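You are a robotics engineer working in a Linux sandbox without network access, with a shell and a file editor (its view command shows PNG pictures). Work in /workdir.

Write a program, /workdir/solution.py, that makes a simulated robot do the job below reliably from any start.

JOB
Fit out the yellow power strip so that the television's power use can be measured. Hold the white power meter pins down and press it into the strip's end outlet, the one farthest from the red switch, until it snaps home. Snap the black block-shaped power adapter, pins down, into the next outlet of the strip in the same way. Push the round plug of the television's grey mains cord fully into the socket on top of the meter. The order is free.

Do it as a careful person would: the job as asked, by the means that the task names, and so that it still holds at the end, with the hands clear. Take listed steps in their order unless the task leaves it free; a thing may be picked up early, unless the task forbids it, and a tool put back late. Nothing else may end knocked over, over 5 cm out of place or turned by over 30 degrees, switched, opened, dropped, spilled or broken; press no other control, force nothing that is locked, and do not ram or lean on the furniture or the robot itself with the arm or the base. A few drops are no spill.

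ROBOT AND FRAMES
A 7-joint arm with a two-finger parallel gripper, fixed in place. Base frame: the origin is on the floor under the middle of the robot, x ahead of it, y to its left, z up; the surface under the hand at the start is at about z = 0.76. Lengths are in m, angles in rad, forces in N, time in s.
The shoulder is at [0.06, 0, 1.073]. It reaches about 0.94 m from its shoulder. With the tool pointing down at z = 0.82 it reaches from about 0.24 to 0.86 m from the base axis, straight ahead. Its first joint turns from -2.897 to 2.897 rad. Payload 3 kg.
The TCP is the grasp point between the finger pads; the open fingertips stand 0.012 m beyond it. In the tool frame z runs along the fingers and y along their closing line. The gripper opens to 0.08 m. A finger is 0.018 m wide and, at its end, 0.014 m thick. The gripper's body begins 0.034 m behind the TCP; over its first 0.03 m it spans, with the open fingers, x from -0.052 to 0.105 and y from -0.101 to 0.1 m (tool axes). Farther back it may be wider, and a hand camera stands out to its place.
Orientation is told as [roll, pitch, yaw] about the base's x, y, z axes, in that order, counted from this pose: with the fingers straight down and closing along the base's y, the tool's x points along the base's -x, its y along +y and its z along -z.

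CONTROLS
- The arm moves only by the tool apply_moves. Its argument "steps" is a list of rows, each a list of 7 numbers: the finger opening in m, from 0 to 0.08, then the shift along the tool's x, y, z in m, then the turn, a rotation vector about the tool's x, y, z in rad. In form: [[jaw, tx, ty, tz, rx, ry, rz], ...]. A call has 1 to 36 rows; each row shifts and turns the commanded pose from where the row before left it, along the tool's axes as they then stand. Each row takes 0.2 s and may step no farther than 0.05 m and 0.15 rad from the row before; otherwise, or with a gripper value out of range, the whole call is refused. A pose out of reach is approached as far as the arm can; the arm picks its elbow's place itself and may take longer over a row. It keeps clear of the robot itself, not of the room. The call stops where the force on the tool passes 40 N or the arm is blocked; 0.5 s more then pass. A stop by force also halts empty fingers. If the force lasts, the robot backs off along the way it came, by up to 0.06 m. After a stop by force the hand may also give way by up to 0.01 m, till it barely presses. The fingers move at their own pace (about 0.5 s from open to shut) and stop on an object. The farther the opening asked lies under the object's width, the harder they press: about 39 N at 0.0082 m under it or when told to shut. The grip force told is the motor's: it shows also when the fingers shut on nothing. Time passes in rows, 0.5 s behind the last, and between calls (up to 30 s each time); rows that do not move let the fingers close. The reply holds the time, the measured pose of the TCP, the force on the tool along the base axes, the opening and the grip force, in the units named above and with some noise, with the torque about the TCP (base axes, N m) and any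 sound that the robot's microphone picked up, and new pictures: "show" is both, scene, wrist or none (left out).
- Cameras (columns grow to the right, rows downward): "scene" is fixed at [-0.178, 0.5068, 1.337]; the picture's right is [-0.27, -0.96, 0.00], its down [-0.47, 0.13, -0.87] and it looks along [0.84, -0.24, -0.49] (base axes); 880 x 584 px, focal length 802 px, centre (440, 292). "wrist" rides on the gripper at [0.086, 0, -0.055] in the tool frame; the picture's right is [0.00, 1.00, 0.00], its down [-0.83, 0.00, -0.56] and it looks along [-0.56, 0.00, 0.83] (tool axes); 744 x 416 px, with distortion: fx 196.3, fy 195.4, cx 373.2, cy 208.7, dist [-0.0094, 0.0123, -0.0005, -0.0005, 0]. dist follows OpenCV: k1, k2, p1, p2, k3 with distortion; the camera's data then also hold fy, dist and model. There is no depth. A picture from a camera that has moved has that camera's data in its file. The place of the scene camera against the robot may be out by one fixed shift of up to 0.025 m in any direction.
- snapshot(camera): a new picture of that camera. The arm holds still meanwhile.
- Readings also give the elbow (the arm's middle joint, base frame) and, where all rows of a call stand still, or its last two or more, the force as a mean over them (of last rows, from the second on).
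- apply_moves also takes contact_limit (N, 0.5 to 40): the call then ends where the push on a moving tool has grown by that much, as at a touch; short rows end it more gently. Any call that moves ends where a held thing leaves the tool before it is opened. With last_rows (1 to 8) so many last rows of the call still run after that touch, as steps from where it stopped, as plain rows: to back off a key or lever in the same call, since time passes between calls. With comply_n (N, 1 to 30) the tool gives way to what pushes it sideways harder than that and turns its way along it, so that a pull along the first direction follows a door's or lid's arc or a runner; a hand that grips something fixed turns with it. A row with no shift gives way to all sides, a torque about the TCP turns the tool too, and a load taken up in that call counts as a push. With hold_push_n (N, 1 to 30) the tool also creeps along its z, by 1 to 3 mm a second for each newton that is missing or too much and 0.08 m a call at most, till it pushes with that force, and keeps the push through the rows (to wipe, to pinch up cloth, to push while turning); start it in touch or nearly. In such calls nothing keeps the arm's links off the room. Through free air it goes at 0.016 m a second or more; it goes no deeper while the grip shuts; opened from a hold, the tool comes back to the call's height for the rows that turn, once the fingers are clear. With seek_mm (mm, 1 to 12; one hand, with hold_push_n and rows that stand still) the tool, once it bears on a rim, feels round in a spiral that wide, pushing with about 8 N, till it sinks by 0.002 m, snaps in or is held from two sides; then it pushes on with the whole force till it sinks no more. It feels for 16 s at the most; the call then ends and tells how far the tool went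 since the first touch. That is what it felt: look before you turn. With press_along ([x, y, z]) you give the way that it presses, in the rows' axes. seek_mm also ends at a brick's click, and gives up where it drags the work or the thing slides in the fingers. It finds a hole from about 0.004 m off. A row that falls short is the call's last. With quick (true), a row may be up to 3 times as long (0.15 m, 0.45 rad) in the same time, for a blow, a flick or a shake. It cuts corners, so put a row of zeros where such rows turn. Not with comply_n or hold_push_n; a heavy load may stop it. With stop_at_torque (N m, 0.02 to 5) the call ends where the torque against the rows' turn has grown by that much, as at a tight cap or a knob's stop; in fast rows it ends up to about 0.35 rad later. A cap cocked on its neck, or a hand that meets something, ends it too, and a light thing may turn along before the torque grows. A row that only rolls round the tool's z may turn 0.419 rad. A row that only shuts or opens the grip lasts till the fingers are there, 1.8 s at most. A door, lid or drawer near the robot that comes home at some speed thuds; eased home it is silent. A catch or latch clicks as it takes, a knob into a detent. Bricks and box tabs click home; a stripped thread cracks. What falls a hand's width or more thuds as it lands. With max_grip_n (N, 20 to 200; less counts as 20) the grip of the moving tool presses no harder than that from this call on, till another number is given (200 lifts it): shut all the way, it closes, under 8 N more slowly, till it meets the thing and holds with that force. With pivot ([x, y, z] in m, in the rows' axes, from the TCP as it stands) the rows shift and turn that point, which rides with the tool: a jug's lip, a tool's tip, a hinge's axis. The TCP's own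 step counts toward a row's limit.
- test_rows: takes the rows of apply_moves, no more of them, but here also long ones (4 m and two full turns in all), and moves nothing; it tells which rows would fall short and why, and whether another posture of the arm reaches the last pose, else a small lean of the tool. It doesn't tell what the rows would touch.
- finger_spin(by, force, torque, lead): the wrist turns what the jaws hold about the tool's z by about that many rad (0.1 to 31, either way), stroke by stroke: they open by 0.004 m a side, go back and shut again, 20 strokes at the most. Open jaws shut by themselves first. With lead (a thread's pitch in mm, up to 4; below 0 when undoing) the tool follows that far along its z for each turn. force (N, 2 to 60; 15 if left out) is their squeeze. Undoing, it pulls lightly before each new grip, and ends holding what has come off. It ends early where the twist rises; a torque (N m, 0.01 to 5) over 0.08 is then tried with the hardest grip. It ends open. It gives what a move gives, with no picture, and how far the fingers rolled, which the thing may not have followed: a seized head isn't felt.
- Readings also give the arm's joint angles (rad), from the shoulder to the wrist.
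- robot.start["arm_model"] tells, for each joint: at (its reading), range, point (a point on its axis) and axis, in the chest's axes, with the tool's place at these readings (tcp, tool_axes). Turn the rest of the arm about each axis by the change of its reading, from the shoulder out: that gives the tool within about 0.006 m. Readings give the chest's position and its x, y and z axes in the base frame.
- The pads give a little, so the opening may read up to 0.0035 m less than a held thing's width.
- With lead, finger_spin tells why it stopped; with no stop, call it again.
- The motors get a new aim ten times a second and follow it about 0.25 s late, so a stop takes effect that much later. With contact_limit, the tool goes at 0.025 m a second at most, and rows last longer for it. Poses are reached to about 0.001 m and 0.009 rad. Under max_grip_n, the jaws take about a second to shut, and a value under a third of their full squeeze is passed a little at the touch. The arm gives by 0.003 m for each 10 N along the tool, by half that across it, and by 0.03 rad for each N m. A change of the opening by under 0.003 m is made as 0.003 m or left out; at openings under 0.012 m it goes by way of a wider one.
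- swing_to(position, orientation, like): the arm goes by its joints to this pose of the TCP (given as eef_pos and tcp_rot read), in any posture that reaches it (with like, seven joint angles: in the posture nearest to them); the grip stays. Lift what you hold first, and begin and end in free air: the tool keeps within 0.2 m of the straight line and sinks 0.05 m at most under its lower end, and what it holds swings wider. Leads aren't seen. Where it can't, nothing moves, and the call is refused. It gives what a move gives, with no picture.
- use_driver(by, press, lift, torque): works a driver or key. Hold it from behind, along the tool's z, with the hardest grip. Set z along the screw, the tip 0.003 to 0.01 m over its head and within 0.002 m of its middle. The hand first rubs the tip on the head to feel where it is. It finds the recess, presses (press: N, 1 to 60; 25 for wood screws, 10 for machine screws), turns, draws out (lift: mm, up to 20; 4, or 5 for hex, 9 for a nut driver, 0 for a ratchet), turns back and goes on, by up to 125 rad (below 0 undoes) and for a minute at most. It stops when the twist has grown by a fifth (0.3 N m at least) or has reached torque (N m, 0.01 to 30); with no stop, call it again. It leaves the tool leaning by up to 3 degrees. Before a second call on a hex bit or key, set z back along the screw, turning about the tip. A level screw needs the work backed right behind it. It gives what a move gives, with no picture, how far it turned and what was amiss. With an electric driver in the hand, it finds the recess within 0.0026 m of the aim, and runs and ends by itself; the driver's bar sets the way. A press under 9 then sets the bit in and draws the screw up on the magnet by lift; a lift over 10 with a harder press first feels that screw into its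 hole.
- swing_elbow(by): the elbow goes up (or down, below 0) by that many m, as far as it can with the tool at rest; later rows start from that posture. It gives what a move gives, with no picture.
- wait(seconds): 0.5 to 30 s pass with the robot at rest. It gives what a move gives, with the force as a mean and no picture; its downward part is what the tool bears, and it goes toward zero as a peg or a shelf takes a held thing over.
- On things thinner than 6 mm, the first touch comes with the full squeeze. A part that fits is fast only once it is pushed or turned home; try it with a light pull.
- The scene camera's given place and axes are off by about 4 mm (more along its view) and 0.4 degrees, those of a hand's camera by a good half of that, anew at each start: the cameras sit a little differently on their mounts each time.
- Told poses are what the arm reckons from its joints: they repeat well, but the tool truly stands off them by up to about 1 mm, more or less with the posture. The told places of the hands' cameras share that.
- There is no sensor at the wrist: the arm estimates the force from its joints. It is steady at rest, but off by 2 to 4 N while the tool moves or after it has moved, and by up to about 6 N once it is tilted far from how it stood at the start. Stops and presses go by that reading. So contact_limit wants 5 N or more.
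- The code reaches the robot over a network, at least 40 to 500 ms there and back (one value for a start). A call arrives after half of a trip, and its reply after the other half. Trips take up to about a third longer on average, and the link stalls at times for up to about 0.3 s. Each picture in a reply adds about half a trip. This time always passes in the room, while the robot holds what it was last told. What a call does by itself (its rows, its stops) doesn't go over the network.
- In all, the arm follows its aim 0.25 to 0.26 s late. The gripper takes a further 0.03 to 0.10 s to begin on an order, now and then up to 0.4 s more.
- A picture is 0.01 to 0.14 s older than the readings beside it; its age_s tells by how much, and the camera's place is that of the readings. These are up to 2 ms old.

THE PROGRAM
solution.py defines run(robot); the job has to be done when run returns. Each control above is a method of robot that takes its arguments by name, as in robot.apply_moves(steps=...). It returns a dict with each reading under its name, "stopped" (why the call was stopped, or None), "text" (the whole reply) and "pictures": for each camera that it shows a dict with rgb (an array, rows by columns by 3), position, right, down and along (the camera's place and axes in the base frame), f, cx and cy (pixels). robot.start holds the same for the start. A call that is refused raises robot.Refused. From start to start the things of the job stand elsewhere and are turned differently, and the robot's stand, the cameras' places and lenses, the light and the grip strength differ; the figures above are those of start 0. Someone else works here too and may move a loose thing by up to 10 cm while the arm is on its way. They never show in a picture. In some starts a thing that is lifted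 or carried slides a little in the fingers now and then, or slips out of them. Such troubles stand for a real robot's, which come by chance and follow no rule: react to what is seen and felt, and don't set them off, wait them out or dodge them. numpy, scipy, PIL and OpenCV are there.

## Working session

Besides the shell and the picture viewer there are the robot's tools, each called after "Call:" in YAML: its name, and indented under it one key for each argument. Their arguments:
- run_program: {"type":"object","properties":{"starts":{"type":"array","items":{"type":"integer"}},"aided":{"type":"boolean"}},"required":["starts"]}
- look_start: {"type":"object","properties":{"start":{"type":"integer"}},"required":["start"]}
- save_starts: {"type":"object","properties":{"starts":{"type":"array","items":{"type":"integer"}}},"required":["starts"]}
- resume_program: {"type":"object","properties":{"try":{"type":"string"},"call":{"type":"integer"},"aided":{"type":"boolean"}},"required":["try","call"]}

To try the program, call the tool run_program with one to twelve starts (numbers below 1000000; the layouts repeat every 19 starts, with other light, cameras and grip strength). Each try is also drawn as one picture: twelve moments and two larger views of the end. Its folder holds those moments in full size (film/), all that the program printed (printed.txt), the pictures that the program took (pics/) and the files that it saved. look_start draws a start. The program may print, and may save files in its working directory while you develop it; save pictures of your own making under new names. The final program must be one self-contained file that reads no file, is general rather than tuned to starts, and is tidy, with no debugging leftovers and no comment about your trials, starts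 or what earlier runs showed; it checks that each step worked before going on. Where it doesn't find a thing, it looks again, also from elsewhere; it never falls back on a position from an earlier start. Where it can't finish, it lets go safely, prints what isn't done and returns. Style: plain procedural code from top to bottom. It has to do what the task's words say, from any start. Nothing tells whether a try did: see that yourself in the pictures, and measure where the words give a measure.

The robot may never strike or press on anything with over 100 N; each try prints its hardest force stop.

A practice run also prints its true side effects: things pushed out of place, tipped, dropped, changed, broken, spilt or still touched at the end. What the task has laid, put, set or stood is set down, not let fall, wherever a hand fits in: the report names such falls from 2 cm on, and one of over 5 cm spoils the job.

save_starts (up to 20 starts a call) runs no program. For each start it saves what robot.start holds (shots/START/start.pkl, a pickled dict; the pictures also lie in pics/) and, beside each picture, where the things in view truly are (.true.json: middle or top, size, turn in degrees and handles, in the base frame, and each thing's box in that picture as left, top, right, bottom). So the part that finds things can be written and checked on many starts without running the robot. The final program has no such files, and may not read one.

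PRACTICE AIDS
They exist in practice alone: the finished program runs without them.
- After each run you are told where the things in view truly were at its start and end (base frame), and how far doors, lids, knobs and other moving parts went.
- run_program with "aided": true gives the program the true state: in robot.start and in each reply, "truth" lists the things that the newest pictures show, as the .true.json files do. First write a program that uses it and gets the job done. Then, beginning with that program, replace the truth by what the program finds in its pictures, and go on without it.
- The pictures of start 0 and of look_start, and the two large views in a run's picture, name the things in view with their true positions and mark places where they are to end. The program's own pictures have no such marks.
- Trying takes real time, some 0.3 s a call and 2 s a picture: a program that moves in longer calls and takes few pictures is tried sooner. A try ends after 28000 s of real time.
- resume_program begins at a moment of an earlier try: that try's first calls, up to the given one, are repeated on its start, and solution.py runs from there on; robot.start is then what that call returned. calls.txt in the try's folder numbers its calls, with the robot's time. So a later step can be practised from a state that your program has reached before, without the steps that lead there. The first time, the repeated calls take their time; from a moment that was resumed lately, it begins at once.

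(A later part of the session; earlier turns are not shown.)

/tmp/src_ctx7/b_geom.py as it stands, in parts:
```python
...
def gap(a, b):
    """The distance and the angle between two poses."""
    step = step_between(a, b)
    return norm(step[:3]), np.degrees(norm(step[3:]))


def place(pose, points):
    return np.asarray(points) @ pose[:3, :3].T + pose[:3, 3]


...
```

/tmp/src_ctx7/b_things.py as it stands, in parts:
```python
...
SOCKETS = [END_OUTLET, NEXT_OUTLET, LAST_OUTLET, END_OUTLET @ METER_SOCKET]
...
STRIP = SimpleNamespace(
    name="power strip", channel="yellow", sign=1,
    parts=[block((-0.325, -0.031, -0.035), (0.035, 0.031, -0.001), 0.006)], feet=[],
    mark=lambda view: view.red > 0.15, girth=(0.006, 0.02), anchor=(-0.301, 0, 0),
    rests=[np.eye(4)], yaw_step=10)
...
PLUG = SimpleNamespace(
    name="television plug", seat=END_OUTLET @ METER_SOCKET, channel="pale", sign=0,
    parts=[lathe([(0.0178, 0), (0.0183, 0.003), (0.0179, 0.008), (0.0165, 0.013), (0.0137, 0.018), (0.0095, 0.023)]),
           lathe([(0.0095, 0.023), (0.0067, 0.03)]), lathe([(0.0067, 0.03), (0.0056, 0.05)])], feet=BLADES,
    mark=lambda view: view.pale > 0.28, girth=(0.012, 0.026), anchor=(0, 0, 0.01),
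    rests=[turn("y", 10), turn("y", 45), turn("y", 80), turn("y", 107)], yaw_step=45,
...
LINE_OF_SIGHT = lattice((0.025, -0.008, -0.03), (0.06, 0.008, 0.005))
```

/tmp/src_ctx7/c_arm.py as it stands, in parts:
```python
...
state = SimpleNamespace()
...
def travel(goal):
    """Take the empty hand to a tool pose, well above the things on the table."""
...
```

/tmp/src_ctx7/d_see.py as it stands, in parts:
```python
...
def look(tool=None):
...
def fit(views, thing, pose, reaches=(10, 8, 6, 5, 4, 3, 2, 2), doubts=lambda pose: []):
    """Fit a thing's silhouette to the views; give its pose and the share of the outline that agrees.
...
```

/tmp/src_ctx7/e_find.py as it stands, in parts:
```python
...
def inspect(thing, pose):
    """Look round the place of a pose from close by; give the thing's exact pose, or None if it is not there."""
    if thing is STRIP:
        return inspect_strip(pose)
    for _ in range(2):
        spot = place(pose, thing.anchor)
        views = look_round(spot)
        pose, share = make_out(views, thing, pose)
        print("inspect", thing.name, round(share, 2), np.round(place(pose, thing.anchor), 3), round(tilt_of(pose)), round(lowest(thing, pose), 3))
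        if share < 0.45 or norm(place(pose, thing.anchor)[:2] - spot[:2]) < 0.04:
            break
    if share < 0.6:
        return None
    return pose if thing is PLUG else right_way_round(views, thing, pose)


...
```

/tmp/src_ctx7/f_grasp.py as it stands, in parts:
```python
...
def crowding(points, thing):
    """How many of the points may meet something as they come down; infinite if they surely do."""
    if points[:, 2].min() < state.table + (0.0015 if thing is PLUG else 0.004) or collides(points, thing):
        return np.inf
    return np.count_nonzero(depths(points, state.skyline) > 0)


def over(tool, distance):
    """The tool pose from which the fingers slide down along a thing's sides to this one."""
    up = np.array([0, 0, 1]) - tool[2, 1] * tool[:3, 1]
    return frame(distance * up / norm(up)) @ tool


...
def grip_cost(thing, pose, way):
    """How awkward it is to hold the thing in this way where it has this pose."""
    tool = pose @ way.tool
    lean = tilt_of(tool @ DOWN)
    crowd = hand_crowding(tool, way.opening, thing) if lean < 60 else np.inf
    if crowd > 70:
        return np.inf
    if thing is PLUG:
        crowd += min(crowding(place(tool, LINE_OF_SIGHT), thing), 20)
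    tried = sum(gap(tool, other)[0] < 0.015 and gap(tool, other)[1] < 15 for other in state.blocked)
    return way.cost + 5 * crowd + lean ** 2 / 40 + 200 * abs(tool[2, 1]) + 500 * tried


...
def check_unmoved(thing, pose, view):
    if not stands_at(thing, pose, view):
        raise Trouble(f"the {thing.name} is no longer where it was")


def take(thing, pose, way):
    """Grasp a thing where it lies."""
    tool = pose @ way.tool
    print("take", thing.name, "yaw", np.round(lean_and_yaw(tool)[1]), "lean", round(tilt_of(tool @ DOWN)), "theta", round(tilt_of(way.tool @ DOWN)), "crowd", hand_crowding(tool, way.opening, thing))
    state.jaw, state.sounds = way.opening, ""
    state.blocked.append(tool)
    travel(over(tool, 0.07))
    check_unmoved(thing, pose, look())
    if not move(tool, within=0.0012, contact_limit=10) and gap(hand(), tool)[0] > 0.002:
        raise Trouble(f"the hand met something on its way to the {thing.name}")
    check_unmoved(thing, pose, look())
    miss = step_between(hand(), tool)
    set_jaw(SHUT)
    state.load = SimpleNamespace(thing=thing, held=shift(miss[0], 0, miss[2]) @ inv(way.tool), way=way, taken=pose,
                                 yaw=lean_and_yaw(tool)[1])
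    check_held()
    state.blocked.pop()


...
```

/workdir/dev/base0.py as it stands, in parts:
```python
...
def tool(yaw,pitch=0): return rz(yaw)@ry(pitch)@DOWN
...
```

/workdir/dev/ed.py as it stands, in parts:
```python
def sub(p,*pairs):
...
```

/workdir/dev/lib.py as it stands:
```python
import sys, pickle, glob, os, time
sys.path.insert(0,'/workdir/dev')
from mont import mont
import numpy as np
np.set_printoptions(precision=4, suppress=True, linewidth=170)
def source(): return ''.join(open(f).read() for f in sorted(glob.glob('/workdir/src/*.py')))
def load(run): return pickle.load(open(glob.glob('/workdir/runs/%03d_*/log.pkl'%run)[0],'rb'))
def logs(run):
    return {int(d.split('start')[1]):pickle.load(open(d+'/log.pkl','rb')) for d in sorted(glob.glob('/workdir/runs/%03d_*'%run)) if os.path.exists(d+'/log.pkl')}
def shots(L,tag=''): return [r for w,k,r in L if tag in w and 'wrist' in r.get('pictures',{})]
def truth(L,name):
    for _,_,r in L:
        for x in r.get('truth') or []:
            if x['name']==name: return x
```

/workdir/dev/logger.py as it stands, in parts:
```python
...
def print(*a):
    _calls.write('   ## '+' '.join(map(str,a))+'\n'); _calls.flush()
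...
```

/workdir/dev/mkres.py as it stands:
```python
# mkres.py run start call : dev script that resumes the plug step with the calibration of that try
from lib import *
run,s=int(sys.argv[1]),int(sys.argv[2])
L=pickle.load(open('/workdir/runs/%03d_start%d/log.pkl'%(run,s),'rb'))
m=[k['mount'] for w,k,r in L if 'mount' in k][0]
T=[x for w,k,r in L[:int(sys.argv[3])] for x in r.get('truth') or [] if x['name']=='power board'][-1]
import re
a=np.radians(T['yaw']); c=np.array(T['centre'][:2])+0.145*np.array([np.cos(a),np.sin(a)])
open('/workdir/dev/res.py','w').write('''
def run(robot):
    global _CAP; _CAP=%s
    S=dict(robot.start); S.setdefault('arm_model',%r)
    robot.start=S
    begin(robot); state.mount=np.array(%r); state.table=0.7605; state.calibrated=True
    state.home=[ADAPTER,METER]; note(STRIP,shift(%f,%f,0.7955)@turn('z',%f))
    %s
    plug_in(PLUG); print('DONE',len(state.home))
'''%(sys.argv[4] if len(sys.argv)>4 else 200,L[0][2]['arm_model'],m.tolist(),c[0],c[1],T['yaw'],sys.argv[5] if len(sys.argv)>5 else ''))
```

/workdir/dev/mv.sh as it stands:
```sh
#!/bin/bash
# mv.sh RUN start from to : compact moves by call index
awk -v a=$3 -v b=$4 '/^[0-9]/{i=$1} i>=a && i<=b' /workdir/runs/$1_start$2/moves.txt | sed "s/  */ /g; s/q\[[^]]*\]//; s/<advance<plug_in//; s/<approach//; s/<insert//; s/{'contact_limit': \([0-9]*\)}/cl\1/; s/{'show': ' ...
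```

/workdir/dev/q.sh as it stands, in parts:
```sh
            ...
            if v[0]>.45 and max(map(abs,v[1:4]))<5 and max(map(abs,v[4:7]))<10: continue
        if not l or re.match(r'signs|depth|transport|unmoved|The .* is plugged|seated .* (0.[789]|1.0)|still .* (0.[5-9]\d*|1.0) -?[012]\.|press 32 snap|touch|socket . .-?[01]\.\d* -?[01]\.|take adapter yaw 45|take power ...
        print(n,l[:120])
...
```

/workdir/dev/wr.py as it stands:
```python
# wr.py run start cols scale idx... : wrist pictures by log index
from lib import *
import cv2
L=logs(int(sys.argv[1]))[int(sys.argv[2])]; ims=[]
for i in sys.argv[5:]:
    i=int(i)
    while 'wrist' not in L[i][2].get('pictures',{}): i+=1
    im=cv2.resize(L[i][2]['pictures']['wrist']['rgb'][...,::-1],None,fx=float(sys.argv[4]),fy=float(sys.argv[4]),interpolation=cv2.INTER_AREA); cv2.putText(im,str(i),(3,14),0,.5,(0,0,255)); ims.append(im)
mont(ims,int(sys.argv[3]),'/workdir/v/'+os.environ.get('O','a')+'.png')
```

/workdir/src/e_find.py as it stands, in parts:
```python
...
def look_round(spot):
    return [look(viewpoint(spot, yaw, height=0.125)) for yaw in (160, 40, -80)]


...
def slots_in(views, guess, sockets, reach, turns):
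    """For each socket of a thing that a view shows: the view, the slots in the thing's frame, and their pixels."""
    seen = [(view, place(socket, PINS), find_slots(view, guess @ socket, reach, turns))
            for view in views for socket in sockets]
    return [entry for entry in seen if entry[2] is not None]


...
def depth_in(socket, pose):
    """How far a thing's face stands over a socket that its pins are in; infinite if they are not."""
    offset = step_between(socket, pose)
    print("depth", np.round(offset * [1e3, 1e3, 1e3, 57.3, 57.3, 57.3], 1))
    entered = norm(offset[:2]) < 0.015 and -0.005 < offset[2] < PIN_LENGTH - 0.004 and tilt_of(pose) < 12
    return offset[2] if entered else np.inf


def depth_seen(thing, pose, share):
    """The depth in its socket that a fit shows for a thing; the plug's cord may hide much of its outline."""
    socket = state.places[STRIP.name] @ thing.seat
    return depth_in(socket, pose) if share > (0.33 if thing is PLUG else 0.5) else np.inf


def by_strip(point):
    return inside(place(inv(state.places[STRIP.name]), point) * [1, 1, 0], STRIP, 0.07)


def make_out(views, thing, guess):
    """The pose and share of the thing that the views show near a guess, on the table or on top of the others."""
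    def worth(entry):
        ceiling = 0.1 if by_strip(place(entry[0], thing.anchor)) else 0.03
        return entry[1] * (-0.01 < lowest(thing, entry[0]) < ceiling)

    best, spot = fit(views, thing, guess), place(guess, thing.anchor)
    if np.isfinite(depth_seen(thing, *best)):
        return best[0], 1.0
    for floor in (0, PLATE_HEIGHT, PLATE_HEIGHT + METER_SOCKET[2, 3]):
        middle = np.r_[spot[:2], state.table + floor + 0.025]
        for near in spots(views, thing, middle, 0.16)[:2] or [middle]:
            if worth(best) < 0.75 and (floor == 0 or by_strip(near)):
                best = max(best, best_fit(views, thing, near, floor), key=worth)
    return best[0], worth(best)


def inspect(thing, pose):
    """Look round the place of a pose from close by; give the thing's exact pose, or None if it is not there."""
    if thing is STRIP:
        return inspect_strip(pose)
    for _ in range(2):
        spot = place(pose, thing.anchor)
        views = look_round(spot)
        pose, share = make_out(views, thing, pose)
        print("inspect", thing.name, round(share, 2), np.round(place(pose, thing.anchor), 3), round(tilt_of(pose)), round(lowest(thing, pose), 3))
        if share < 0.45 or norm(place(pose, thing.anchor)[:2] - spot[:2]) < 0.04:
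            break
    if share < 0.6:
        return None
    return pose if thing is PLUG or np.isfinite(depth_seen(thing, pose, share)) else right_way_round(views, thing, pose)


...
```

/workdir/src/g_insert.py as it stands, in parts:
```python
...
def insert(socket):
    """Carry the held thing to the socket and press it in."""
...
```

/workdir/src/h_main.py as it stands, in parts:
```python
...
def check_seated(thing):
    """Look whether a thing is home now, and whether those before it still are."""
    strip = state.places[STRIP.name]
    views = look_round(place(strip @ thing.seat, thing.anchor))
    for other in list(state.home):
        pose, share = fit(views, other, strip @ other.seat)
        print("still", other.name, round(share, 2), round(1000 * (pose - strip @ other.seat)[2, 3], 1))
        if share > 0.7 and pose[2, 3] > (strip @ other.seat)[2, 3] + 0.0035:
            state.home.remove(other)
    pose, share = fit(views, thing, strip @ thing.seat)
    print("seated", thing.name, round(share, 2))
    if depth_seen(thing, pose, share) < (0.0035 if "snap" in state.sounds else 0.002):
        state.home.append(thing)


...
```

```bash
cd /workdir; cat > /tmp/e.py <<'E'
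import sys; sys.path.insert(0,'/workdir/dev')
from ed import sub
sub('e_find.py',
(("def depth_seen","def by_strip"),'''def seen_in_socket(views, thing, guess):
    """The pose of a thing whose pins the views show in its socket, or None.

    The plug's cord may hide much of its outline; then it counts that the socket's slots are covered.
    """
    socket, (pose, share) = state.places[STRIP.name] @ thing.seat, fit(views, thing, guess)
    print("in socket", thing.name, round(share, 2))
    if np.isinf(depth_in(socket, pose)) or share < 0.3:
        return None
    return pose if share > 0.5 or thing is PLUG and not slots_in(views, socket, SOCKETS[:1], 0.012, (0,)) else None


'''),
('''    if np.isfinite(depth_seen(thing, *best)):
        return best[0], 1.0
''',''),
('''        views = look_round(spot)
        pose, share = make_out''','''        views = look_round(spot)
        seated = seen_in_socket(views, thing, pose)
        if seated is not None:
            return seated
        pose, share = make_out'''),
("return pose if thing is PLUG or np.isfinite(depth_seen(thing, pose, share)) else right","return pose if thing is PLUG else right"))
sub('h_main.py',(('''    pose, share = fit(views, thing, strip @ thing.seat)
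''',"        state.home.append(thing)"),'''    pose = seen_in_socket(views, thing, strip @ thing.seat)
    if pose is not None and depth_in(strip @ thing.seat, pose) < (0.0035 if "snap" in state.sounds else 0.002):
'''))
E
python3 /tmp/e.py; sed -n 33,50p src/h_main.py; sed -i 's/|seated .\* (0.\[789\]|1.0)|/|in socket .* (0.[789]|1.0)|/' dev/q.sh; dev/build.sh; python3 dev/mkres.py 30 114 264 170 "note(PLUG,shift(0.657,0.385,0.778)@turn('z',-124)@turn('y',105))"; dev/build.sh dev/res.py
```

```text
    return min(options, key=lambda option: option[0])[1] if options else None


def check_seated(thing):
    """Look whether a thing is home now, and whether those before it still are."""
    strip = state.places[STRIP.name]
    views = look_round(place(strip @ thing.seat, thing.anchor))
    for other in list(state.home):
        pose, share = fit(views, other, strip @ other.seat)
        print("still", other.name, round(share, 2), round(1000 * (pose - strip @ other.seat)[2, 3], 1))
        if share > 0.7 and pose[2, 3] > (strip @ other.seat)[2, 3] + 0.0035:
            state.home.remove(other)
    pose = seen_in_socket(views, thing, strip @ thing.seat)
    if pose is not None and depth_in(strip @ thing.seat, pose) < (0.0035 if "snap" in state.sounds else 0.002):
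        state.home.append(thing)


def advance(thing):
```

Call:
resume_program:
  try: "030_start114"
  call: 264
  aided: true

```text
start 114: the program ran to its end; ended at 927 s after 170 calls; force stops 0; side effects: none; picture: runs/037_start114/film.png
truly, at the start (base frame, m): second board outlet middle [0.493, 0.57, 0.794], turned -33.0 degrees; right board outlet middle [0.6, 0.5, 0.794], turned -33.0 degrees; television plug middle [0.626, 0.359, 0.783], turned 152.0 degrees; meter outlet middle [0.427, 0.336, 0.82], turned -52.0 degrees; meter reset key middle [0.416, 0.381, 0.81], slid to -0.0 (shut 0.0, open 0.001); power meter middle [0.409, 0.359, 0.782], turned -52.0 degrees; meter mode key middle [0.402, 0.4, 0.804], slid to -0.0 (shut 0.0, open 0.001); power adapter middle [0.379, 0.506, 0.791], turned -45.0 degrees; light pen plug middle [0.732, 0.168, 0.767], turned 45.0 degrees
truly, at the end (base frame, m): television plug middle [0.652, 0.379, 0.775], turned 148.0 degrees; meter outlet middle [0.618, 0.522, 0.838], turned -28.0 degrees; meter mode key middle [0.568, 0.57, 0.84], slid to -0.0 (shut 0.0, open 0.001); meter reset key middle [0.589, 0.559, 0.84], slid to -0.0 (shut 0.0, open 0.001); power adapter middle [0.501, 0.581, 0.811], turned -28.0 degrees; power meter middle [0.586, 0.539, 0.809], turned -28.0 degrees; power board middle [0.488, 0.592, 0.777], turned -28.0 degrees; power board switch middle [0.35, 0.665, 0.796], turned to 12.0 degrees (shut -12.0, open 12.0); coiled av lead middle [0.444, 0.808, 0.806], turned -53.0 degrees; gamepad plug middle [0.756, 0.521, 0.791], turned -91.0 degrees; gamepad cord middle [0.772, 0.595, 0.767]; phono plug middle [0.719, 0.736, 0.765], turned -37.0 degrees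; phono plug middle [0.731, 0.75, 0.765], turned -27.0 degrees; short white lead middle [0.416, 0.888, 0.806]; coiled lead middle [0.502, 0.905, 0.808], turned -37.0 degrees; adapter cord middle [0.785, 0.703, 0.77]
truly, parts that move: meter reset key slides from 0 (shut) to 1 (open) mm: -0 at the start, -0 to -0 on the way, -0 at the end; meter mode key slides from 0 (shut) to 1 (open) mm: -0 at the start, -0 to -0 on the way, -0 at the end; console reset button slides from 0 (shut) to 3 (open) mm: -0 at the start, -0 to -0 on the way, -0 at the end; console power switch slides from 0 (shut) to 12 (open) mm: 12 at the start, 12 to 12 on the way, 12 at the end; universal remote mute key slides from 0 (shut) to 1 (open) mm: -0 at the start, -0 to -0 on the way, -0 at the end; universal remote louder key slides from 0 (shut) to 1 (open) mm: -0 at the start, -0 to -0 on the way, -0 at the end; power board switch turns from -12 (shut) to 12 (open) degrees: 12 at the start, 12 to 12 on the way, 12 at the end; universal remote right key slides from 0 (shut) to 1 (open) mm: -0 at the start, -0 to -0 on the way, -0 at the end
CRASH s(steps=rows, **options)
                  ~~~~~~~~~~~~~~~~~~~~~~~^^^^^^^^^^^^^^^^^^^^^^^
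  File "solution.py", line 1517, in call
    if len(s.log)>globals().get('_CAP',620): raise SystemError('dev cap')
                                             ^^^^^^^^^^^^^^^^^^^^^^^^^^^^
SystemError: dev cap
```

```bash
cd /workdir; dev/q.sh 037 | cut -c1-170 | head -50
```

```text
=== 037_start114
32 inspect television plug 0.83 [0.657 0.385 0.778] 106 0.001
50 twist 2 0.72 11.18 3.38 yaw 149 dyaw 1
50 take television plug yaw -125.0 lean 40 theta 65 crowd 3
55 Starting afresh: the hand met something on its way to the television plug.
88 inspect television plug 0.8 [0.657 0.385 0.778] 106 0.001
106 twist 2 0.65 11.96 3.51 yaw 149 dyaw 1
106 take television plug yaw 54.0 lean 22 theta 84 crowd 4
111 Starting afresh: the hand met something on its way to the television plug.
144 inspect television plug 0.81 [0.657 0.385 0.778] 106 0.001
162 twist 2 0.64 10.91 3.67 yaw 148 dyaw 0
162 take television plug yaw -127.0 lean 40 theta 66 crowd 4
167 Starting afresh: the hand met something on its way to the television plug.
170 Traceback (most recent call last):
170 File "solution.py", line 1553, in run
170 try: _run(L)
170 ~~~~^^^
170 File "solution.py", line 1507, in run
170 plug_in(PLUG); print('DONE',len(state.home))
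170 ~~~~~~~^^^^^^
170 File "solution.py", line 1482, in plug_in
170 advance(thing)
170 ~~~~~~~^^^^^^^
170 File "solution.py", line 1442, in advance
170 socket = find(STRIP) @ thing.seat
170 ~~~~^^^^^^^
170 File "solution.py", line 758, in find
170 pose = inspect(thing, guess)
170 File "solution.py", line 721, in inspect
170 return inspect_strip(pose)
170 File "solution.py", line 1559, in inspect_strip
170 p=_is(pose); old=state.places.get(STRIP.name)
170 File "solution.py", line 674, in inspect_strip
170 views = [look(viewpoint(place(pose, (along, 0, 0)), yaw, lean, 0.16 if METER in state.home else 0.1))
170 ~~~~^^^^^^^^^^^^^^^^^^^^^^^^^^^^^^^^^^^^^^^^^^^^^^^^^^^^^^^^^^^^^^^^^^^^^^^^^^^^^^^^^^^^^^^^
170 File "solution.py", line 367, in look
170 travel(tool)
170 ~~~~~~^^^^^^
170 File "solution.py", line 302, in travel
170 if gap(hand(), goal)[0] > 0.004 and not move(goal):
170 ~~~~^^^^^^
170 File "solution.py", line 266, in move
170 if not send([step_between(a, b) for a, b in zip(way, way[1:])], **options):
170 ~~~~^^^^^^^^^^^^^^^^^^^^^^^^^^^^^^^^^^^^^^^^^^^^^^^^^^^^^^^^^^^^^^^
170 File "solution.py", line 246, in send
170 state.reply = state.robot.apply_moves(steps=rows, **options)
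170 ~~~~~~~~~~~~~~~~~~~~~~~^^^^^^^^^^^^^^^^^^^^^^^
170 File "solution.py", line 1517, in call
170 if len(s.log)>globals().get('_CAP',620): raise SystemError('dev cap')
170 ^^^^^^^^^^^^^^^^^^^^^^^^^^^^
```

```bash
cd /workdir; W=260 dev/mv.sh 037 114 50 57;  W=260 dev/mv.sh 037 114 108 112; dev/q.sh 034 | head -12; W=260 dev/mv.sh 034 114 50 58; cd dev; python3 wr.py 37 114 2 0.8 53 109
```

```text
50 move<look_low<find_twist<g<advance  n2 p[0.638, 0.3391, 0.8916] r[ -0.2 -24.9 -54.9] F[0.1, -0.2, 0.2] op0.0798  
 ## twist 2 0.72 11.18 3.38 yaw 149
 ## truth plug: dyaw 1 tilt 105/105 d [1. 0. 1.]
 ## take television plug yaw -125.0 lean 40 theta 65 crowd 3
51 move<travel<take  n3 p[0.6381, 0.3392, 1.0119] r[ -0.1 -24.9 -54.8] F[0.0, -1.5, 0.1] op0.0347  
52 travel<take  n0 p[0.6352, 0.3531, 1.01] r[ -0.2 40. -125.5] F[0.2, 0.0, 0.0] op0.0347  
53 move<travel<take  n4 p[0.6361, 0.3527, 0.8488] r[ 0.4 40.1 -124.7] F[0.3, -1.0, 0.2] op0.0347  
54 look<take  n1 p[0.6356, 0.353, 0.849] r[ 0.4 40. -124.7] F[0.1, -0.5, 0.4] op0.0347  
 ## unmoved 0.83 [-1. 3. 1. 5. 13. 4.]
55 move<take cl10 n2 p[0.6344, 0.354, 0.7817] r[ -0.2 39.8 -125.1] F[-4.7, -5.0, 5.1] op0.0347  stopped in row 2: the force on the tool changed by as much as was asked; the commanded pose now lies on the row's line, as far along as the tool got 
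 ## Starting afresh: the hand met something on its way to the television plug.
56 move<put_back<plug_in  n4 p[0.635, 0.3533, 0.8517] r[ -0.2 39.9 -125.2] F[-2.3, -1.7, -0.3] op0.0347  
57 move<travel<look<inspect_strip<inspect_strip  n4 p[0.6347, 0.3538, 1.0101] r[ -0.2 40. -125.3] F[-0.3, -0.4, -0.7] op0.0798  
108 travel<take  n0 p[0.637, 0.3573, 1.0107] r[ 0. -22.1 53.9] F[-0.4, -0.6, -0.5] op0.035  
109 move<travel<take  n4 p[0.6371, 0.3563, 0.8478] r[ 0. -22.2 54. ] F[0.0, -0.8, 0.2] op0.035  
110 look<take  n1 p[0.6365, 0.3565, 0.8472] r[ 0. -22.1 54. ] F[-0.9, -1.0, 0.1] op0.035  
 ## unmoved 0.76 [ 0. -1. -0. 5. -3. -5.]
111 move<take cl10 n2 p[0.6365, 0.3567, 0.7813] r[ 0. -22.1 54. ] F[-2.0, 0.0, 1.9] op0.035  stopped in row 2: the force on the tool changed by as much as was asked; the commanded pose now lies on the row's line, as far along as the tool got 
 ## Starting afresh: the hand met something on its way to the television plug.
112 move<put_back<plug_in  n4 p[0.6366, 0.3577, 0.8508] r[ -0.2 -21.7 54. ] F[-0.9, -1.0, -1.6] op0.035  
=== 034_start114
32 inspect television plug 0.83 [0.657 0.385 0.778] 106 0.001
50 twist 2 0.71 12.59 3.73 yaw 149 dyaw 1
50 take television plug yaw 55.0 lean 22 theta 83 crowd 3
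57 stand 277.0799217113953 [0.598 0.288 0.76 ] (array([1.003 , 1.0508, 0. ]), np.float64(-43.668073831616724)) 0.0
73 stood [-4.9, 0.4, 18.2] [0.38, 0.24, -0.19] 4
77 stood [-2.6, 3.9, 16.6] [0.5, 0.09, -0.08] 3
81 stood [-4.8, 5.0, 15.6] [0.54, 0.27, 0.02] 2
85 stood [-3.4, 4.5, 16.4] [0.56, 0.22, 0.16] 3
89 stood [-4.8, 3.6, 15.4] [0.33, 0.07, 0.01] 15
92 held 0.05 [-0. -0.1 0. 1.7 4.2 0.1]
94 held 0.81 [0. -0. 11.8 1.1 31.2 0.2]
50 move<look_low<find_twist<g<advance  n2 p[0.638, 0.3401, 0.8929] r[ 0.4 -25.2 -55.2] F[1.2, -1.7, 1.9] op0.0798  
 ## twist 2 0.71 12.59 3.73 yaw 149
 ## truth plug: dyaw 1 tilt 105/105 d [2. 0. 1.]
 ## take television plug yaw 55.0 lean 22 theta 83 crowd 3
51 move<travel<take  n3 p[0.6382, 0.3401, 1.0104] r[ -0.4 -25.1 -54.9] F[0.2, -1.2, -0.1] op0.0347  
52 travel<take  n0 p[0.6379, 0.3573, 1.0107] r[ 0.1 -22. 54.4] F[-0.7, -0.6, 0.0] op0.0347  
53 move<travel<take  n4 p[0.638, 0.3563, 0.8476] r[ 0.1 -22.1 55. ] F[0.0, -0.6, 0.7] op0.0347  
54 look<take  n1 p[0.6379, 0.3559, 0.8474] r[ 0.1 -22. 54.9] F[-0.4, -1.5, 0.2] op0.0347  
 ## unmoved 0.77 [ 0. -0. 0. 0. 7. -1.]
55 move<take cl10 n2 p[0.6385, 0.357, 0.7778] r[ -0.4 -22.1 55.1] F[0.7, -0.1, 1.7] op0.035  
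56 look<take  n1 p[0.6383, 0.3571, 0.7778] r[ -0.4 -22.1 55.1] F[1.1, -0.2, 1.5] op0.035  
 ## unmoved 0.5 [ 0. -1. 1. 17. 4. -8.]
57 set_jaw<take  n4 p[0.6383, 0.3566, 0.7781] r[ -0.2 -22.1 55. ] F[-0.1, -1.9, 3.2] op0.0109  
 ## stand 277.0799217113953 [0.598 0.288 0.76 ] (array([1.003 , 1.0508, 0. ]), np.float64(-43.668073831616724)) 0.0
 ## transport [0, 25, 26, 27, 27, 26, 26, 25, 23, 22, 20, 18]
58 transport<set_down<straighten cl12 n12 p[0.6281, 0.3346, 0.8049] r[31.1 -4. 23.9] F[-0.9, -1.3, -1.5] op0.0106  
```

View /workdir/v/a.png

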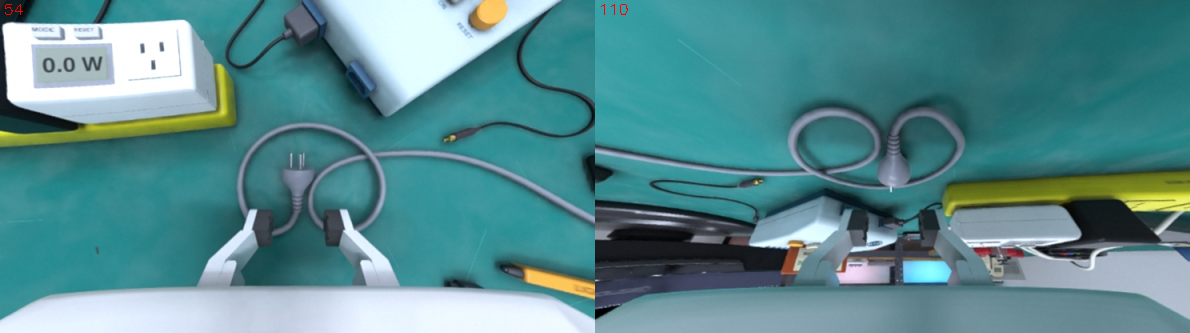

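```bash
cd /workdir; cat > /tmp/e.py <<'E'
import sys; sys.path.insert(0,'/workdir/dev')
from ed import sub
sub('f_grasp.py',
('''    if crowd > 70:
        return np.inf
    if thing is PLUG:
        crowd += min(crowding(place(tool, LINE_OF_SIGHT), thing), 20)
    tried = sum(gap(tool, other)[0] < 0.015 and gap(tool, other)[1] < 15 for other in state.blocked)
''','''    tried = sum(norm(tool[:3, 3] - other[:3, 3]) < 0.015 and abs(tool[:3, 1] @ other[:3, 1]) > 0.96
                for other in state.blocked)
    if crowd > 70 or tried > 1:
        return np.inf
    if thing is PLUG:
        crowd += min(crowding(place(tool, LINE_OF_SIGHT), thing), 20)
'''),
('''    state.blocked.append(tool)
    travel(over(tool, 0.07))
    check_unmoved(thing, pose, look())
''','''    travel(over(tool, 0.07))
    check_unmoved(thing, pose, look())
    state.blocked.append(tool)
'''),
('''    state.blocked.pop()
''','''    state.blocked.clear()
'''))
E
python3 /tmp/e.py; python3 dev/mkres.py 30 114 264 520 "note(PLUG,shift(0.657,0.385,0.778)@turn('z',-124)@turn('y',105))"; dev/build.sh dev/res.py
```

```text
(no output)
```

Call:
resume_program:
  try: "030_start114"
  call: 264
  aided: true

```text
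start 114: the program ran to its end; ended at 1344 s after 362 calls; force stops 0; side effects: none; picture: runs/038_start114/film.png
truly, at the start (base frame, m): second board outlet middle [0.493, 0.57, 0.794], turned -33.0 degrees; right board outlet middle [0.6, 0.5, 0.794], turned -33.0 degrees; television plug middle [0.626, 0.359, 0.783], turned 152.0 degrees; meter outlet middle [0.427, 0.336, 0.82], turned -52.0 degrees; meter reset key middle [0.416, 0.381, 0.81], slid to -0.0 (shut 0.0, open 0.001); power meter middle [0.409, 0.359, 0.782], turned -52.0 degrees; meter mode key middle [0.402, 0.4, 0.804], slid to -0.0 (shut 0.0, open 0.001); power adapter middle [0.379, 0.506, 0.791], turned -45.0 degrees; light pen plug middle [0.732, 0.168, 0.767], turned 45.0 degrees
truly, at the end (base frame, m): television plug middle [0.67, 0.463, 0.778], turned 128.0 degrees; meter outlet middle [0.617, 0.519, 0.838], turned -28.0 degrees; meter reset key middle [0.588, 0.557, 0.84], slid to -0.0 (shut 0.0, open 0.001); meter mode key middle [0.567, 0.568, 0.84], slid to -0.0 (shut 0.0, open 0.001); power meter middle [0.585, 0.536, 0.809], turned -28.0 degrees; power adapter middle [0.501, 0.579, 0.81], turned -29.0 degrees; gamepad plug middle [0.756, 0.521, 0.791], turned -91.0 degrees; power board middle [0.487, 0.59, 0.777], turned -29.0 degrees; gamepad cord middle [0.772, 0.595, 0.767]; console power switch middle [0.862, 0.434, 0.832], slid to 0.012 (shut 0.0, open 0.012); console reset button middle [0.862, 0.402, 0.831], slid to -0.0 (shut 0.0, open 0.003); phono plug middle [0.719, 0.736, 0.765], turned -37.0 degrees; adapter cord middle [0.785, 0.703, 0.771]; phono plug middle [0.731, 0.75, 0.765], turned -27.0 degrees; game cartridge middle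 [0.901, 0.474, 0.828], turned -91.0 degrees; sixteen-bit game console middle [0.891, 0.474, 0.794], turned -91.0 degrees
truly, parts that move: meter reset key slides from 0 (shut) to 1 (open) mm: -0 at the start, -0 to -0 on the way, -0 at the end; meter mode key slides from 0 (shut) to 1 (open) mm: -0 at the start, -0 to -0 on the way, -0 at the end; console reset button slides from 0 (shut) to 3 (open) mm: -0 at the start, -0 to -0 on the way, -0 at the end; console power switch slides from 0 (shut) to 12 (open) mm: 12 at the start, 12 to 12 on the way, 12 at the end; universal remote mute key slides from 0 (shut) to 1 (open) mm: -0 at the start, -0 to -0 on the way, -0 at the end; universal remote louder key slides from 0 (shut) to 1 (open) mm: -0 at the start, -0 to -0 on the way, -0 at the end; power board switch turns from -12 (shut) to 12 (open) degrees: 12 at the start, 12 to 12 on the way, 12 at the end; universal remote right key slides from 0 (shut) to 1 (open) mm: -0 at the start, -0 to -0 on the way, -0 at the end
```

```bash
cd /workdir; dev/q.sh 038 | cut -c1-170 | head -70
```

```text
=== 038_start114
32 inspect television plug 0.81 [0.658 0.385 0.778] 105 0.001
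50 twist 2 0.7 11.04 3.18 yaw 150 dyaw 2
50 take television plug yaw -125.0 lean 40 theta 65 crowd 3
56 Starting afresh: the television plug is no longer where it was.
89 inspect television plug 0.81 [0.657 0.385 0.778] 107 0.001
107 twist 2 0.67 10.8 3.0 yaw 148 dyaw -0
107 take television plug yaw 53.0 lean 22 theta 84 crowd 3
112 Starting afresh: the hand met something on its way to the television plug.
145 inspect television plug 0.78 [0.657 0.385 0.778] 106 0.001
152 turn over 634 106 -> 45 [0.603 0.207 0.76 ] lean 35
152 take television plug yaw 54.0 lean 26 theta 80 crowd 2
156 Starting afresh: the hand met something on its way to the television plug.
189 inspect television plug 0.81 [0.657 0.385 0.778] 106 0.001
196 turn over 1144 106 -> 45 [0.608 0.208 0.76 ] lean 35
196 take television plug yaw 54.0 lean 26 theta 80 crowd 4
251 in socket television plug 0.23
251 inspect television plug 0.87 [0.614 0.229 0.778] 105 0.001
269 twist 2 0.72 13.32 3.79 yaw 169 dyaw -0
269 take television plug yaw -105.0 lean 40 theta 65 crowd 0
276 stand 323.12240643408495 [0.616 0.228 0.76 ] (array([0.8593, -0.2556, 0. ]), np.float64(73.43364144910554)) 14.0
282 held 0.4 [0.1 0.3 0. -1.1 5.2 -2.4]
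284 held 0.27 [0.2 0. 0.1 -0.4 0.8 -0.1]
296 stood [-0.5, -1.1, 16.2] 37 3
300 stood [1.9, 0.0, 18.0] 24 5
324 seek failed dyaw 2 tilt 6/1
336 seek failed dyaw -6 tilt 7/3
346 seek failed dyaw -6 tilt 13/4
358 lower<press_home<insert<advanc stopped in row 11: the held thing left the tool; the command
359 press 32 -12.4 [-0.7, -0.9, -0.3]
360 Starting afresh: the television plug is not between the fingers.
362 DONE 2
```

```bash
cd /workdir; W=200 dev/mv.sh 038 114 55 57;  W=200 dev/mv.sh 038 114 296 362 | grep -v "^.*transport" | cut -c1-190
```

```text
55 move<take cl10 n2 p[0.6362, 0.3535, 0.7787] r[ 0. 39.9 -125.1] F[0.0, -0.9, 2.0] op0.035  
56 look<take  n1 p[0.6361, 0.3535, 0.7787] r[ 0. 39.9 -125.1] F[0.1, -1.0, 2.2] op0.035  
 ## unmoved 0.66 [-3. 8. 4. 62. 35. 14.]
 ## Starting afresh: the television plug is no longer where it was.
57 move<put_back<plug_in  n4 p[0.6357, 0.3541, 0.8481] r[ -0.1 39.8 -125.1] F[-0.5, -0.9, -0.9] op0.0347  
296 move<swing_upright<straighten  n4 p[0.6143, 0.2151, 0.8266] r[ -0.5 -36.6 76.1] F[-0.5, -1.1, 16.2] op0.0092  
 ## stood [-0.5, -1.1, 16.2] 37 3
297 bear<swing_upright<straighten<advance  n1 p[0.6142, 0.215, 0.8266] r[ -0.6 -36.7 76.2] F[-1.0, -1.4, 16.4] op0.0092  
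298 bear<swing_upright<straighten  n1 p[0.6143, 0.2149, 0.8265] r[ -0.5 -36.8 76.2] F[-2.7, -1.6, 21.1] op0.0095  
299 bear<swing_upright<straighten<advance  n1 p[0.6143, 0.2147, 0.8264] r[ -0.6 -36.8 76.2] F[-2.3, -2.0, 20.7] op0.0095  
300 move<swing_upright<straighten  n4 p[0.6151, 0.2191, 0.8272] r[ -0.2 -24.4 75.8] F[1.9, 0.0, 18.0] op0.0095  
 ## stood [1.9, 0.0, 18.0] 24 5
301 move<carry<swing_upright<straighten<advance cl12 n3 p[0.6109, 0.2194, 0.845] r[ 0.3 -23.6 75.7] F[0.0, -1.3, -1.7] op0.0095  
302 move<carry<swing_upright<straighten<advance cl12 n2 p[0.6139, 0.2175, 0.8561] r[ 0.2 -24.2 75.6] F[-0.8, -0.5, -2.3] op0.0095  
303 look<swing_upright<straighten<advance  n1 p[0.6139, 0.2175, 0.8557] r[ 0.3 -24.1 75.6] F[-0.7, -0.8, -2.9] op0.0095  
 ## held 0.84 [ 0.1 0.1 0.2 -0.4 0.6 -0.1]
 ## truth plug: dyaw -1 tilt 6/0 d [1. 0. 0.]
 ## held 0.73 [ 0.1 0.1 0.1 -0.2 0.8 0.1]
 ## truth plug: dyaw 3 tilt 7/1 d [1. 1. 1.]
 ## held 0.74 [ 0.1 0. -0. -0.8 -1. 0.6]
 ## truth plug: dyaw 3 tilt 8/1 d [2. 0. 0.]
 ## held 0.75 [ 0.1 -0.2 0.1 0.4 -1.5 -0. ]
 ## truth plug: dyaw 4 tilt 8/2 d [1. 0. 0.]
 ## held 0.69 [ 0.2 -0. 0.3 -0.6 0.1 -0.4]
 ## truth plug: dyaw 3 tilt 8/2 d [ 1. -0. 1.]
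 ## held 0.69 [ 0.1 -0.1 0.1 0.3 -1. -0.4]
 ## truth plug: dyaw 3 tilt 7/2 d [ 1. -0. 1.]
 ## held 0.71 [ 0. 0. 0.2 -0.2 -1.4 -0.6]
 ## truth plug: dyaw 2 tilt 6/2 d [ 0. -1. 1.]
 ## held 0.84 [ 0.2 0.1 0. -0.4 2.1 -0.3]
 ## truth plug: dyaw 2 tilt 4/2 d [ 0. -0. 1.]
 ## socket 0 [-0.3 1.2 0. 0. 0. 0.3]
319 look  n1 p[0.6221, 0.5405, 0.9169] r[ 0.7 -25.9 79.1] F[-0.4, -1.1, -1.7] op0.0095  
 ## held 0.85 [ 0.2 0.1 0.1 -0.2 -0.6 -0.3]
 ## truth plug: dyaw 2 tilt 6/1 d [1. 0. 1.]
320 move<carry cl12 n3 p[0.6177, 0.5181, 0.9145] r[ 1.6 -26.2 79.6] F[-1.5, -1.4, -0.9] op0.0095  
321 move<carry<feel_in<advance cl12 n1 p[0.6176, 0.5182, 0.9096] r[ 1.5 -26.6 79.1] F[-0.8, -1.9, -1.8] op0.0095  
322 move<carry<feel_in<advance cl12 n1 p[0.6176, 0.518, 0.9088] r[ 1.5 -26.1 79.1] F[-0.9, -1.8, -1.6] op0.0095  
323 lower<feel_in cl6 n6 p[0.6181, 0.5181, 0.9072] r[ 1.5 -26.1 79.1] F[-1.6, -1.7, -0.1] op0.0095  stopped in row 5: the force on the tool changed by as much as was asked; the commanded pos
 ## touch 18.2
324 feel_in {'hold_push_n': 12, 'seek_mm': 4} n3 p[0.6189, 0.5172, 0.9055] r[ 1.1 -26.5 78.6] F[-1.9, -0.1, 5.2] op0.0098  
 ## seek [ 1.9 0.1 16.6 0.2 -0.2 -0.9] 
325 bear  n1 p[0.619, 0.5175, 0.9055] r[ 1.2 -26.5 78.6] F[-1.0, 0.5, 6.0] op0.0098  
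326 bear  n1 p[0.619, 0.5174, 0.9055] r[ 1.3 -26.6 79.3] F[-0.5, 1.2, 5.2] op0.0098  
327 bear  n1 p[0.619, 0.5173, 0.9055] r[ 1.3 -26.6 79.3] F[-0.6, 1.2, 4.9] op0.0098  
328 move<carry cl12 n2 p[0.6177, 0.5162, 0.9134] r[ 1.4 -26.1 79.3] F[-0.9, -1.6, -1.5] op0.0098  
329 move<carry cl12 n1 p[0.6194, 0.5181, 0.9174] r[ 1.4 -26.6 79.4] F[-0.3, -0.2, -1.1] op0.0098  
330 look  n1 p[0.6193, 0.5182, 0.9173] r[ 1.4 -26.6 79.3] F[-0.2, -0.1, -1.1] op0.0098  
 ## held 0.69 [ 0.1 -0.1 0.4 1.6 1.9 -0.5]
 ## truth plug: dyaw -6 tilt 7/3 d [ 0. -1. 0.]
331 move<carry cl12 n3 p[0.618, 0.5176, 0.9147] r[ -0.5 -24.8 73.2] F[-1.0, -0.9, -0.7] op0.0098  
332 move<carry<feel_in<advance cl12 n1 p[0.6167, 0.5181, 0.9092] r[ -0.5 -24.3 72.7] F[-0.8, -0.6, -0.3] op0.0098  
333 move<carry<feel_in<advance cl12 n1 p[0.617, 0.5192, 0.9079] r[ -0.5 -24.3 72.7] F[-0.3, -0.6, -2.3] op0.0098  
334 move<carry<feel_in<advance cl12 n1 p[0.6172, 0.518, 0.9086] r[ -0.5 -24.7 73.2] F[-0.9, -1.6, -1.9] op0.0098  
335 lower<feel_in cl6 n6 p[0.6174, 0.518, 0.9067] r[ -0.5 -24.7 73.2] F[-1.0, -1.8, -1.5] op0.0098  stopped in row 5: the force on the tool changed by as much as was asked; the commanded pos
 ## touch 18.2
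336 feel_in {'hold_push_n': 12, 'seek_mm': 4} n3 p[0.6184, 0.5212, 0.9044] r[ -0.2 -24.8 72.6] F[-2.8, 0.3, 5.8] op0.0095  
 ## seek [-0.4 3.5 15.9 0.3 0.3 -0.2] 
337 bear  n1 p[0.6184, 0.5212, 0.9044] r[ -0.2 -24.9 72.6] F[-2.7, 0.3, 5.7] op0.0095  
338 move<carry cl12 n2 p[0.6177, 0.5206, 0.9105] r[ -0.2 -24.8 72.6] F[0.3, -0.6, -1.5] op0.0095  
339 move<carry cl12 n1 p[0.6191, 0.5215, 0.9164] r[ -0.2 -24.8 72.6] F[-0.4, -1.8, -1.4] op0.0092  
340 look  n1 p[0.6191, 0.5214, 0.9164] r[ -0.2 -24.8 72.6] F[-0.4, -1.7, -1.5] op0.0092  
 ## held 0.73 [-0.1 -0. 3. -0.2 -4.8 0.5]
 ## truth plug: dyaw -6 tilt 13/4 d [ 0. -2. 2.]
341 move<carry cl12 n4 p[0.6178, 0.519, 0.9123] r[ 0. -29.3 85.9] F[-2.0, -2.6, -2.4] op0.0092  
342 move<carry<feel_in<advance cl12 n1 p[0.6179, 0.519, 0.9051] r[ -0.1 -29.2 86.9] F[-0.2, -2.2, -1.8] op0.0092  
343 move<carry<feel_in<advance cl12 n1 p[0.6191, 0.5196, 0.906] r[ -0.1 -29.1 86.4] F[-2.3, -0.6, 0.0] op0.0092  
344 move<carry<feel_in<advance cl12 n1 p[0.6182, 0.5188, 0.9063] r[ -0.1 -29.2 86.4] F[-1.2, 0.0, -0.8] op0.0092  
345 lower<feel_in cl6 n6 p[0.6181, 0.5188, 0.9044] r[ -0.1 -29.1 86.4] F[-0.5, -0.2, -0.1] op0.0092  stopped in row 5: the force on the tool changed by as much as was asked; the commanded po
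 ## touch 18.6
346 feel_in {'hold_push_n': 12, 'seek_mm': 4} n3 p[0.6193, 0.5179, 0.9031] r[ -0.5 -29.6 86.3] F[2.2, -0.4, 6.9] op0.0095  
 ## seek [ 1.6 -0.3 17.3 0.5 -0.3 -0.3] 
347 bear  n1 p[0.6192, 0.5178, 0.9032] r[ -0.5 -29.6 86.2] F[1.8, -0.9, 6.6] op0.0095  
348 bear  n1 p[0.6182, 0.5171, 0.903] r[ -0.3 -29.4 86. ] F[1.8, -0.5, 3.6] op0.0095  
349 bear  n1 p[0.6182, 0.5171, 0.903] r[ -0.3 -29.4 86. ] F[1.6, -0.7, 3.6] op0.0095  
350 move<carry cl12 n2 p[0.6173, 0.5176, 0.9121] r[ 0.2 -29.2 85.9] F[-1.7, -0.7, -0.9] op0.0095  
351 look  n1 p[0.6175, 0.5175, 0.9122] r[ 0.1 -29.2 85.9] F[-1.7, -0.7, -0.8] op0.0095  
 ## held 0.53 [ 0.2 0.1 0.3 0.6 5. -0.4]
 ## truth plug: dyaw -28 tilt 15/5 d [0. 2. 1.]
352 move<carry cl12 n6 p[0.6171, 0.5187, 0.9109] r[ -0.6 -24.2 65.9] F[-0.6, -0.5, -1.3] op0.0098  
353 move<carry<feel_in<advance cl12 n1 p[0.6167, 0.5203, 0.9062] r[ -0.7 -24.2 65.5] F[0.0, -1.1, -0.6] op0.0098  
354 move<carry<feel_in<advance cl12 n1 p[0.6171, 0.5201, 0.9042] r[ -0.7 -24.7 66. ] F[-0.7, -1.5, -2.1] op0.0098  
355 move<carry<feel_in<advance cl12 n1 p[0.6172, 0.5198, 0.906] r[ -0.8 -24. 65.4] F[-0.5, 0.3, -2.2] op0.0098  
356 lower<feel_in cl6 n6 p[0.617, 0.5194, 0.9031] r[ -0.8 -24. 65.4] F[0.2, -0.7, -0.8] op0.0095  stopped in row 5: the force on the tool changed by as much as was asked; the commanded pose 
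 ## touch 17.7
357 feel_in {'hold_push_n': 12, 'seek_mm': 4} n3 p[0.6144, 0.5219, 0.8951] r[ -1.5 -23.5 65.7] F[-1.3, -1.7, 0.0] op0.0098  stopped in row 3: it sank and bears again, or is held from two sid
 ## seek [-2.7 0.1 9.7 -0.8 -0.8 -0.3] it sank and bears again, or is held from t
358 lower<press_home cl32 n13 p[0.615, 0.5211, 0.8729] r[ -1.5 -23.3 65.8] F[-0.6, -0.8, -0.8] op0.0  stopped in row 11: the held thing left the tool; the commanded pose is now the measured 
359 press_home  n2 p[0.615, 0.5209, 0.873] r[ -1.5 -23.4 65.7] F[-0.7, -0.9, -0.3] op0.0  
 ## press 32 -12.4 [-0.7, -0.9, -0.3]
360 bear<press_home<advance  n1 p[0.615, 0.5209, 0.873] r[ -1.5 -23.4 65.7] F[-0.7, -0.9, -0.3] op0.0  
 ## Starting afresh: the television plug is not between the fingers.
361 set_jaw<put_back<plug_in  n4 p[0.615, 0.5209, 0.873] r[ -1.5 -23.4 65.7] F[-0.8, -0.8, -0.4] op0.035  
362 move<put_back<plug_in  n4 p[0.6127, 0.5215, 0.9431] r[ -1.5 -23.4 65.8] F[-0.6, -1.2, -0.8] op0.035  
 ## DONE 2
```

```bash
cd /workdir/dev; python3 wr.py 38 114 3 0.7 56 302 317 329 340 351
```

```text
(no output)
```

View /workdir/v/a.png

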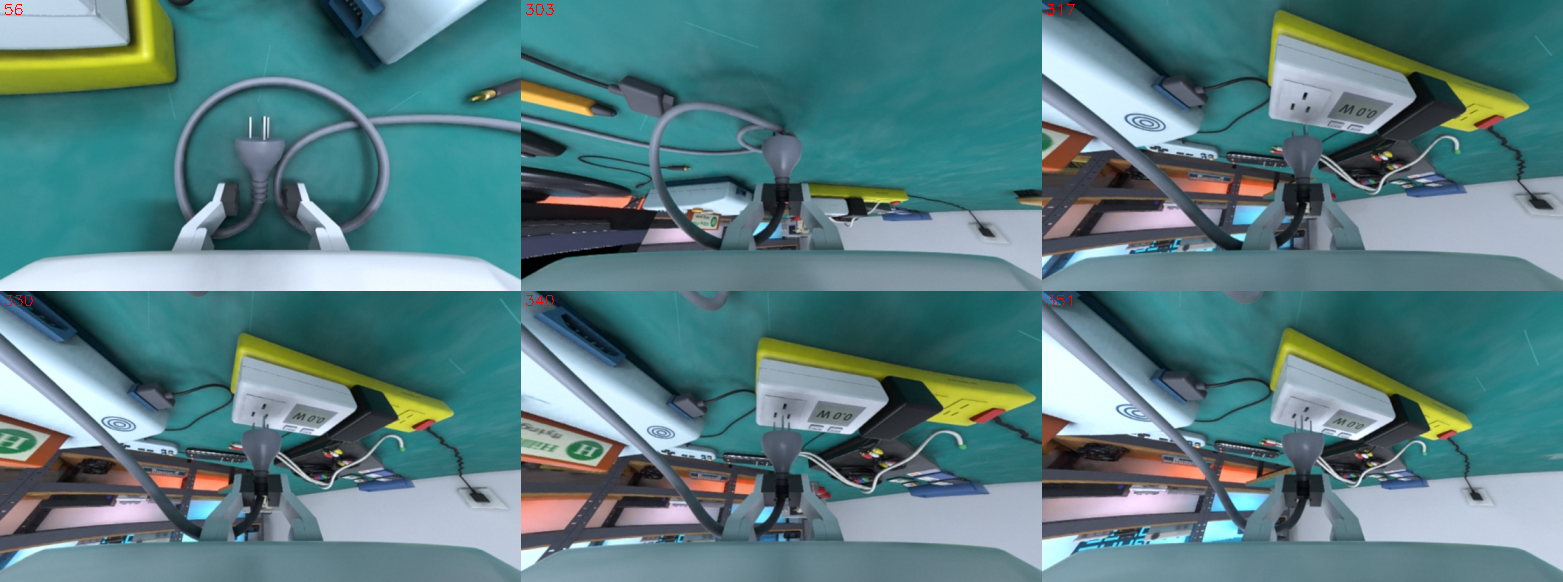

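```bash
cd /workdir; cat > dev/final.sh <<'E'
#!/bin/bash
cd /workdir; cat src/*.py | grep -v '^ *print("[a-z]' > ${1:-solution.py}; python3 -c "exec(open('${1:-solution.py}').read())"
E
chmod +x dev/final.sh; dev/final.sh /tmp/final.py; grep -n "print(" /tmp/final.py; awk 'length>120{print FILENAME":"FNR": "length}' /tmp/final.py | wc -l; grep -nE '.{121,}' src/*.py | grep -v 'print("' ; python3 -m pyflakes /tmp/final.py 2>&1 | head
```

```text
1384:            print(f"While putting it back: {trouble}.")
1465:            print(f"Starting afresh: {trouble}.")
1479:        print(f"The {thing.name} is {'' if thing in state.home else 'NOT '}plugged in.")
16
src/b_things.py:55:                  place(shift(0.086, 0, -0.055) @ turn("y", -34), lattice((-0.02, -0.02, -0.038), (0.02, 0.02, 0.002)))])
src/d_see.py:200:        return np.sum((colours - terms.T @ np.linalg.solve(terms @ terms.T + 1e-6 * np.eye(len(terms)), terms @ colours)) ** 2)
src/e_find.py:46:    found = [best_fit([view], thing, spot) for spot in spots([view], thing, [*view.told[:2, 3], state.table + 0.03], 0.5)]
src/e_find.py:62:        look(viewpoint(spot - 0.08 * turn("z", heading(spot) + yaw)[:3, 0], yaw, height=state.table + state.headroom - spot[2]))
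src/e_find.py:148:             for along, yaw, lean in ((-0.12, 170, -20), (-0.06, 100, 0), (-0.12, 30, -15), (-0.02, 10, 20), (-0.06, -80, 0))]
src/e_find.py:217:        overview = look(drawn_in(tool_at(place(turn("z", azimuth), (radius, 0, state.table + 0.32)), azimuth + 180, -25)))
src/f_grasp.py:29:    return np.clip(np.round((points[:, :2] - state.ground[0, 0, :2]) / GRAIN), 0, len(state.ground) - 1).astype(np.int32)
src/f_grasp.py:113:        return [grip(tool_at((0, 0, 0.005), yaw, lean), 0.036) for yaw in range(0, 360, 15) for lean in range(-110, 115, 10)]
src/f_grasp.py:183:    return share > (0.2 if thing is PLUG else 0.4) and norm(place(seen, thing.anchor) - place(pose, thing.anchor)) < 0.006
src/f_grasp.py:240:        way = [frame(bow * np.sin(phase) * aside) @ step for phase, step in zip(np.linspace(0, np.pi, len(straight)), straight)]
src/f_grasp.py:283:    tight, loose = ((0.0003, 0.0004, 0.0003), (0.0003, 0.0004, 0.1)) if load.thing is PLUG else ((0.001, 0.0004, 0.001), (0.01, 0.0004, 0.1))
src/f_grasp.py:287:                    for slide in np.arange(0, 0.035, 0.008) for angle in (-40, -24, -10, 0, 10, 24, 40)), key=lambda entry: entry[1])
src/f_grasp.py:386:        height = middle[2] - 0.004 if thing is PLUG else max(lane[:, 2].max() - 0.012, state.table + PLATE_HEIGHT + 0.004)
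src/f_grasp.py:400:        facing = hand_crowding(goal @ pressing_grips(thing, goal)[0].tool, OPEN, thing) / 10 - goal[:3, 0] @ socket[:3, 0]
src/f_grasp.py:420:    options = [(cost + worth + grip_cost(thing, goal, way) + wrist_turn(pose @ way.tool, goal @ way.tool) / 3, way, goal)
src/f_plug.py:8:    for side, distance, lean, aside in product(range(0, 360, 15), (0.09, 0.12, 0.16, 0.2), (25, 45), (-60, -40, 0, 40, 60)):
python3.13: No module named pyflakes
```

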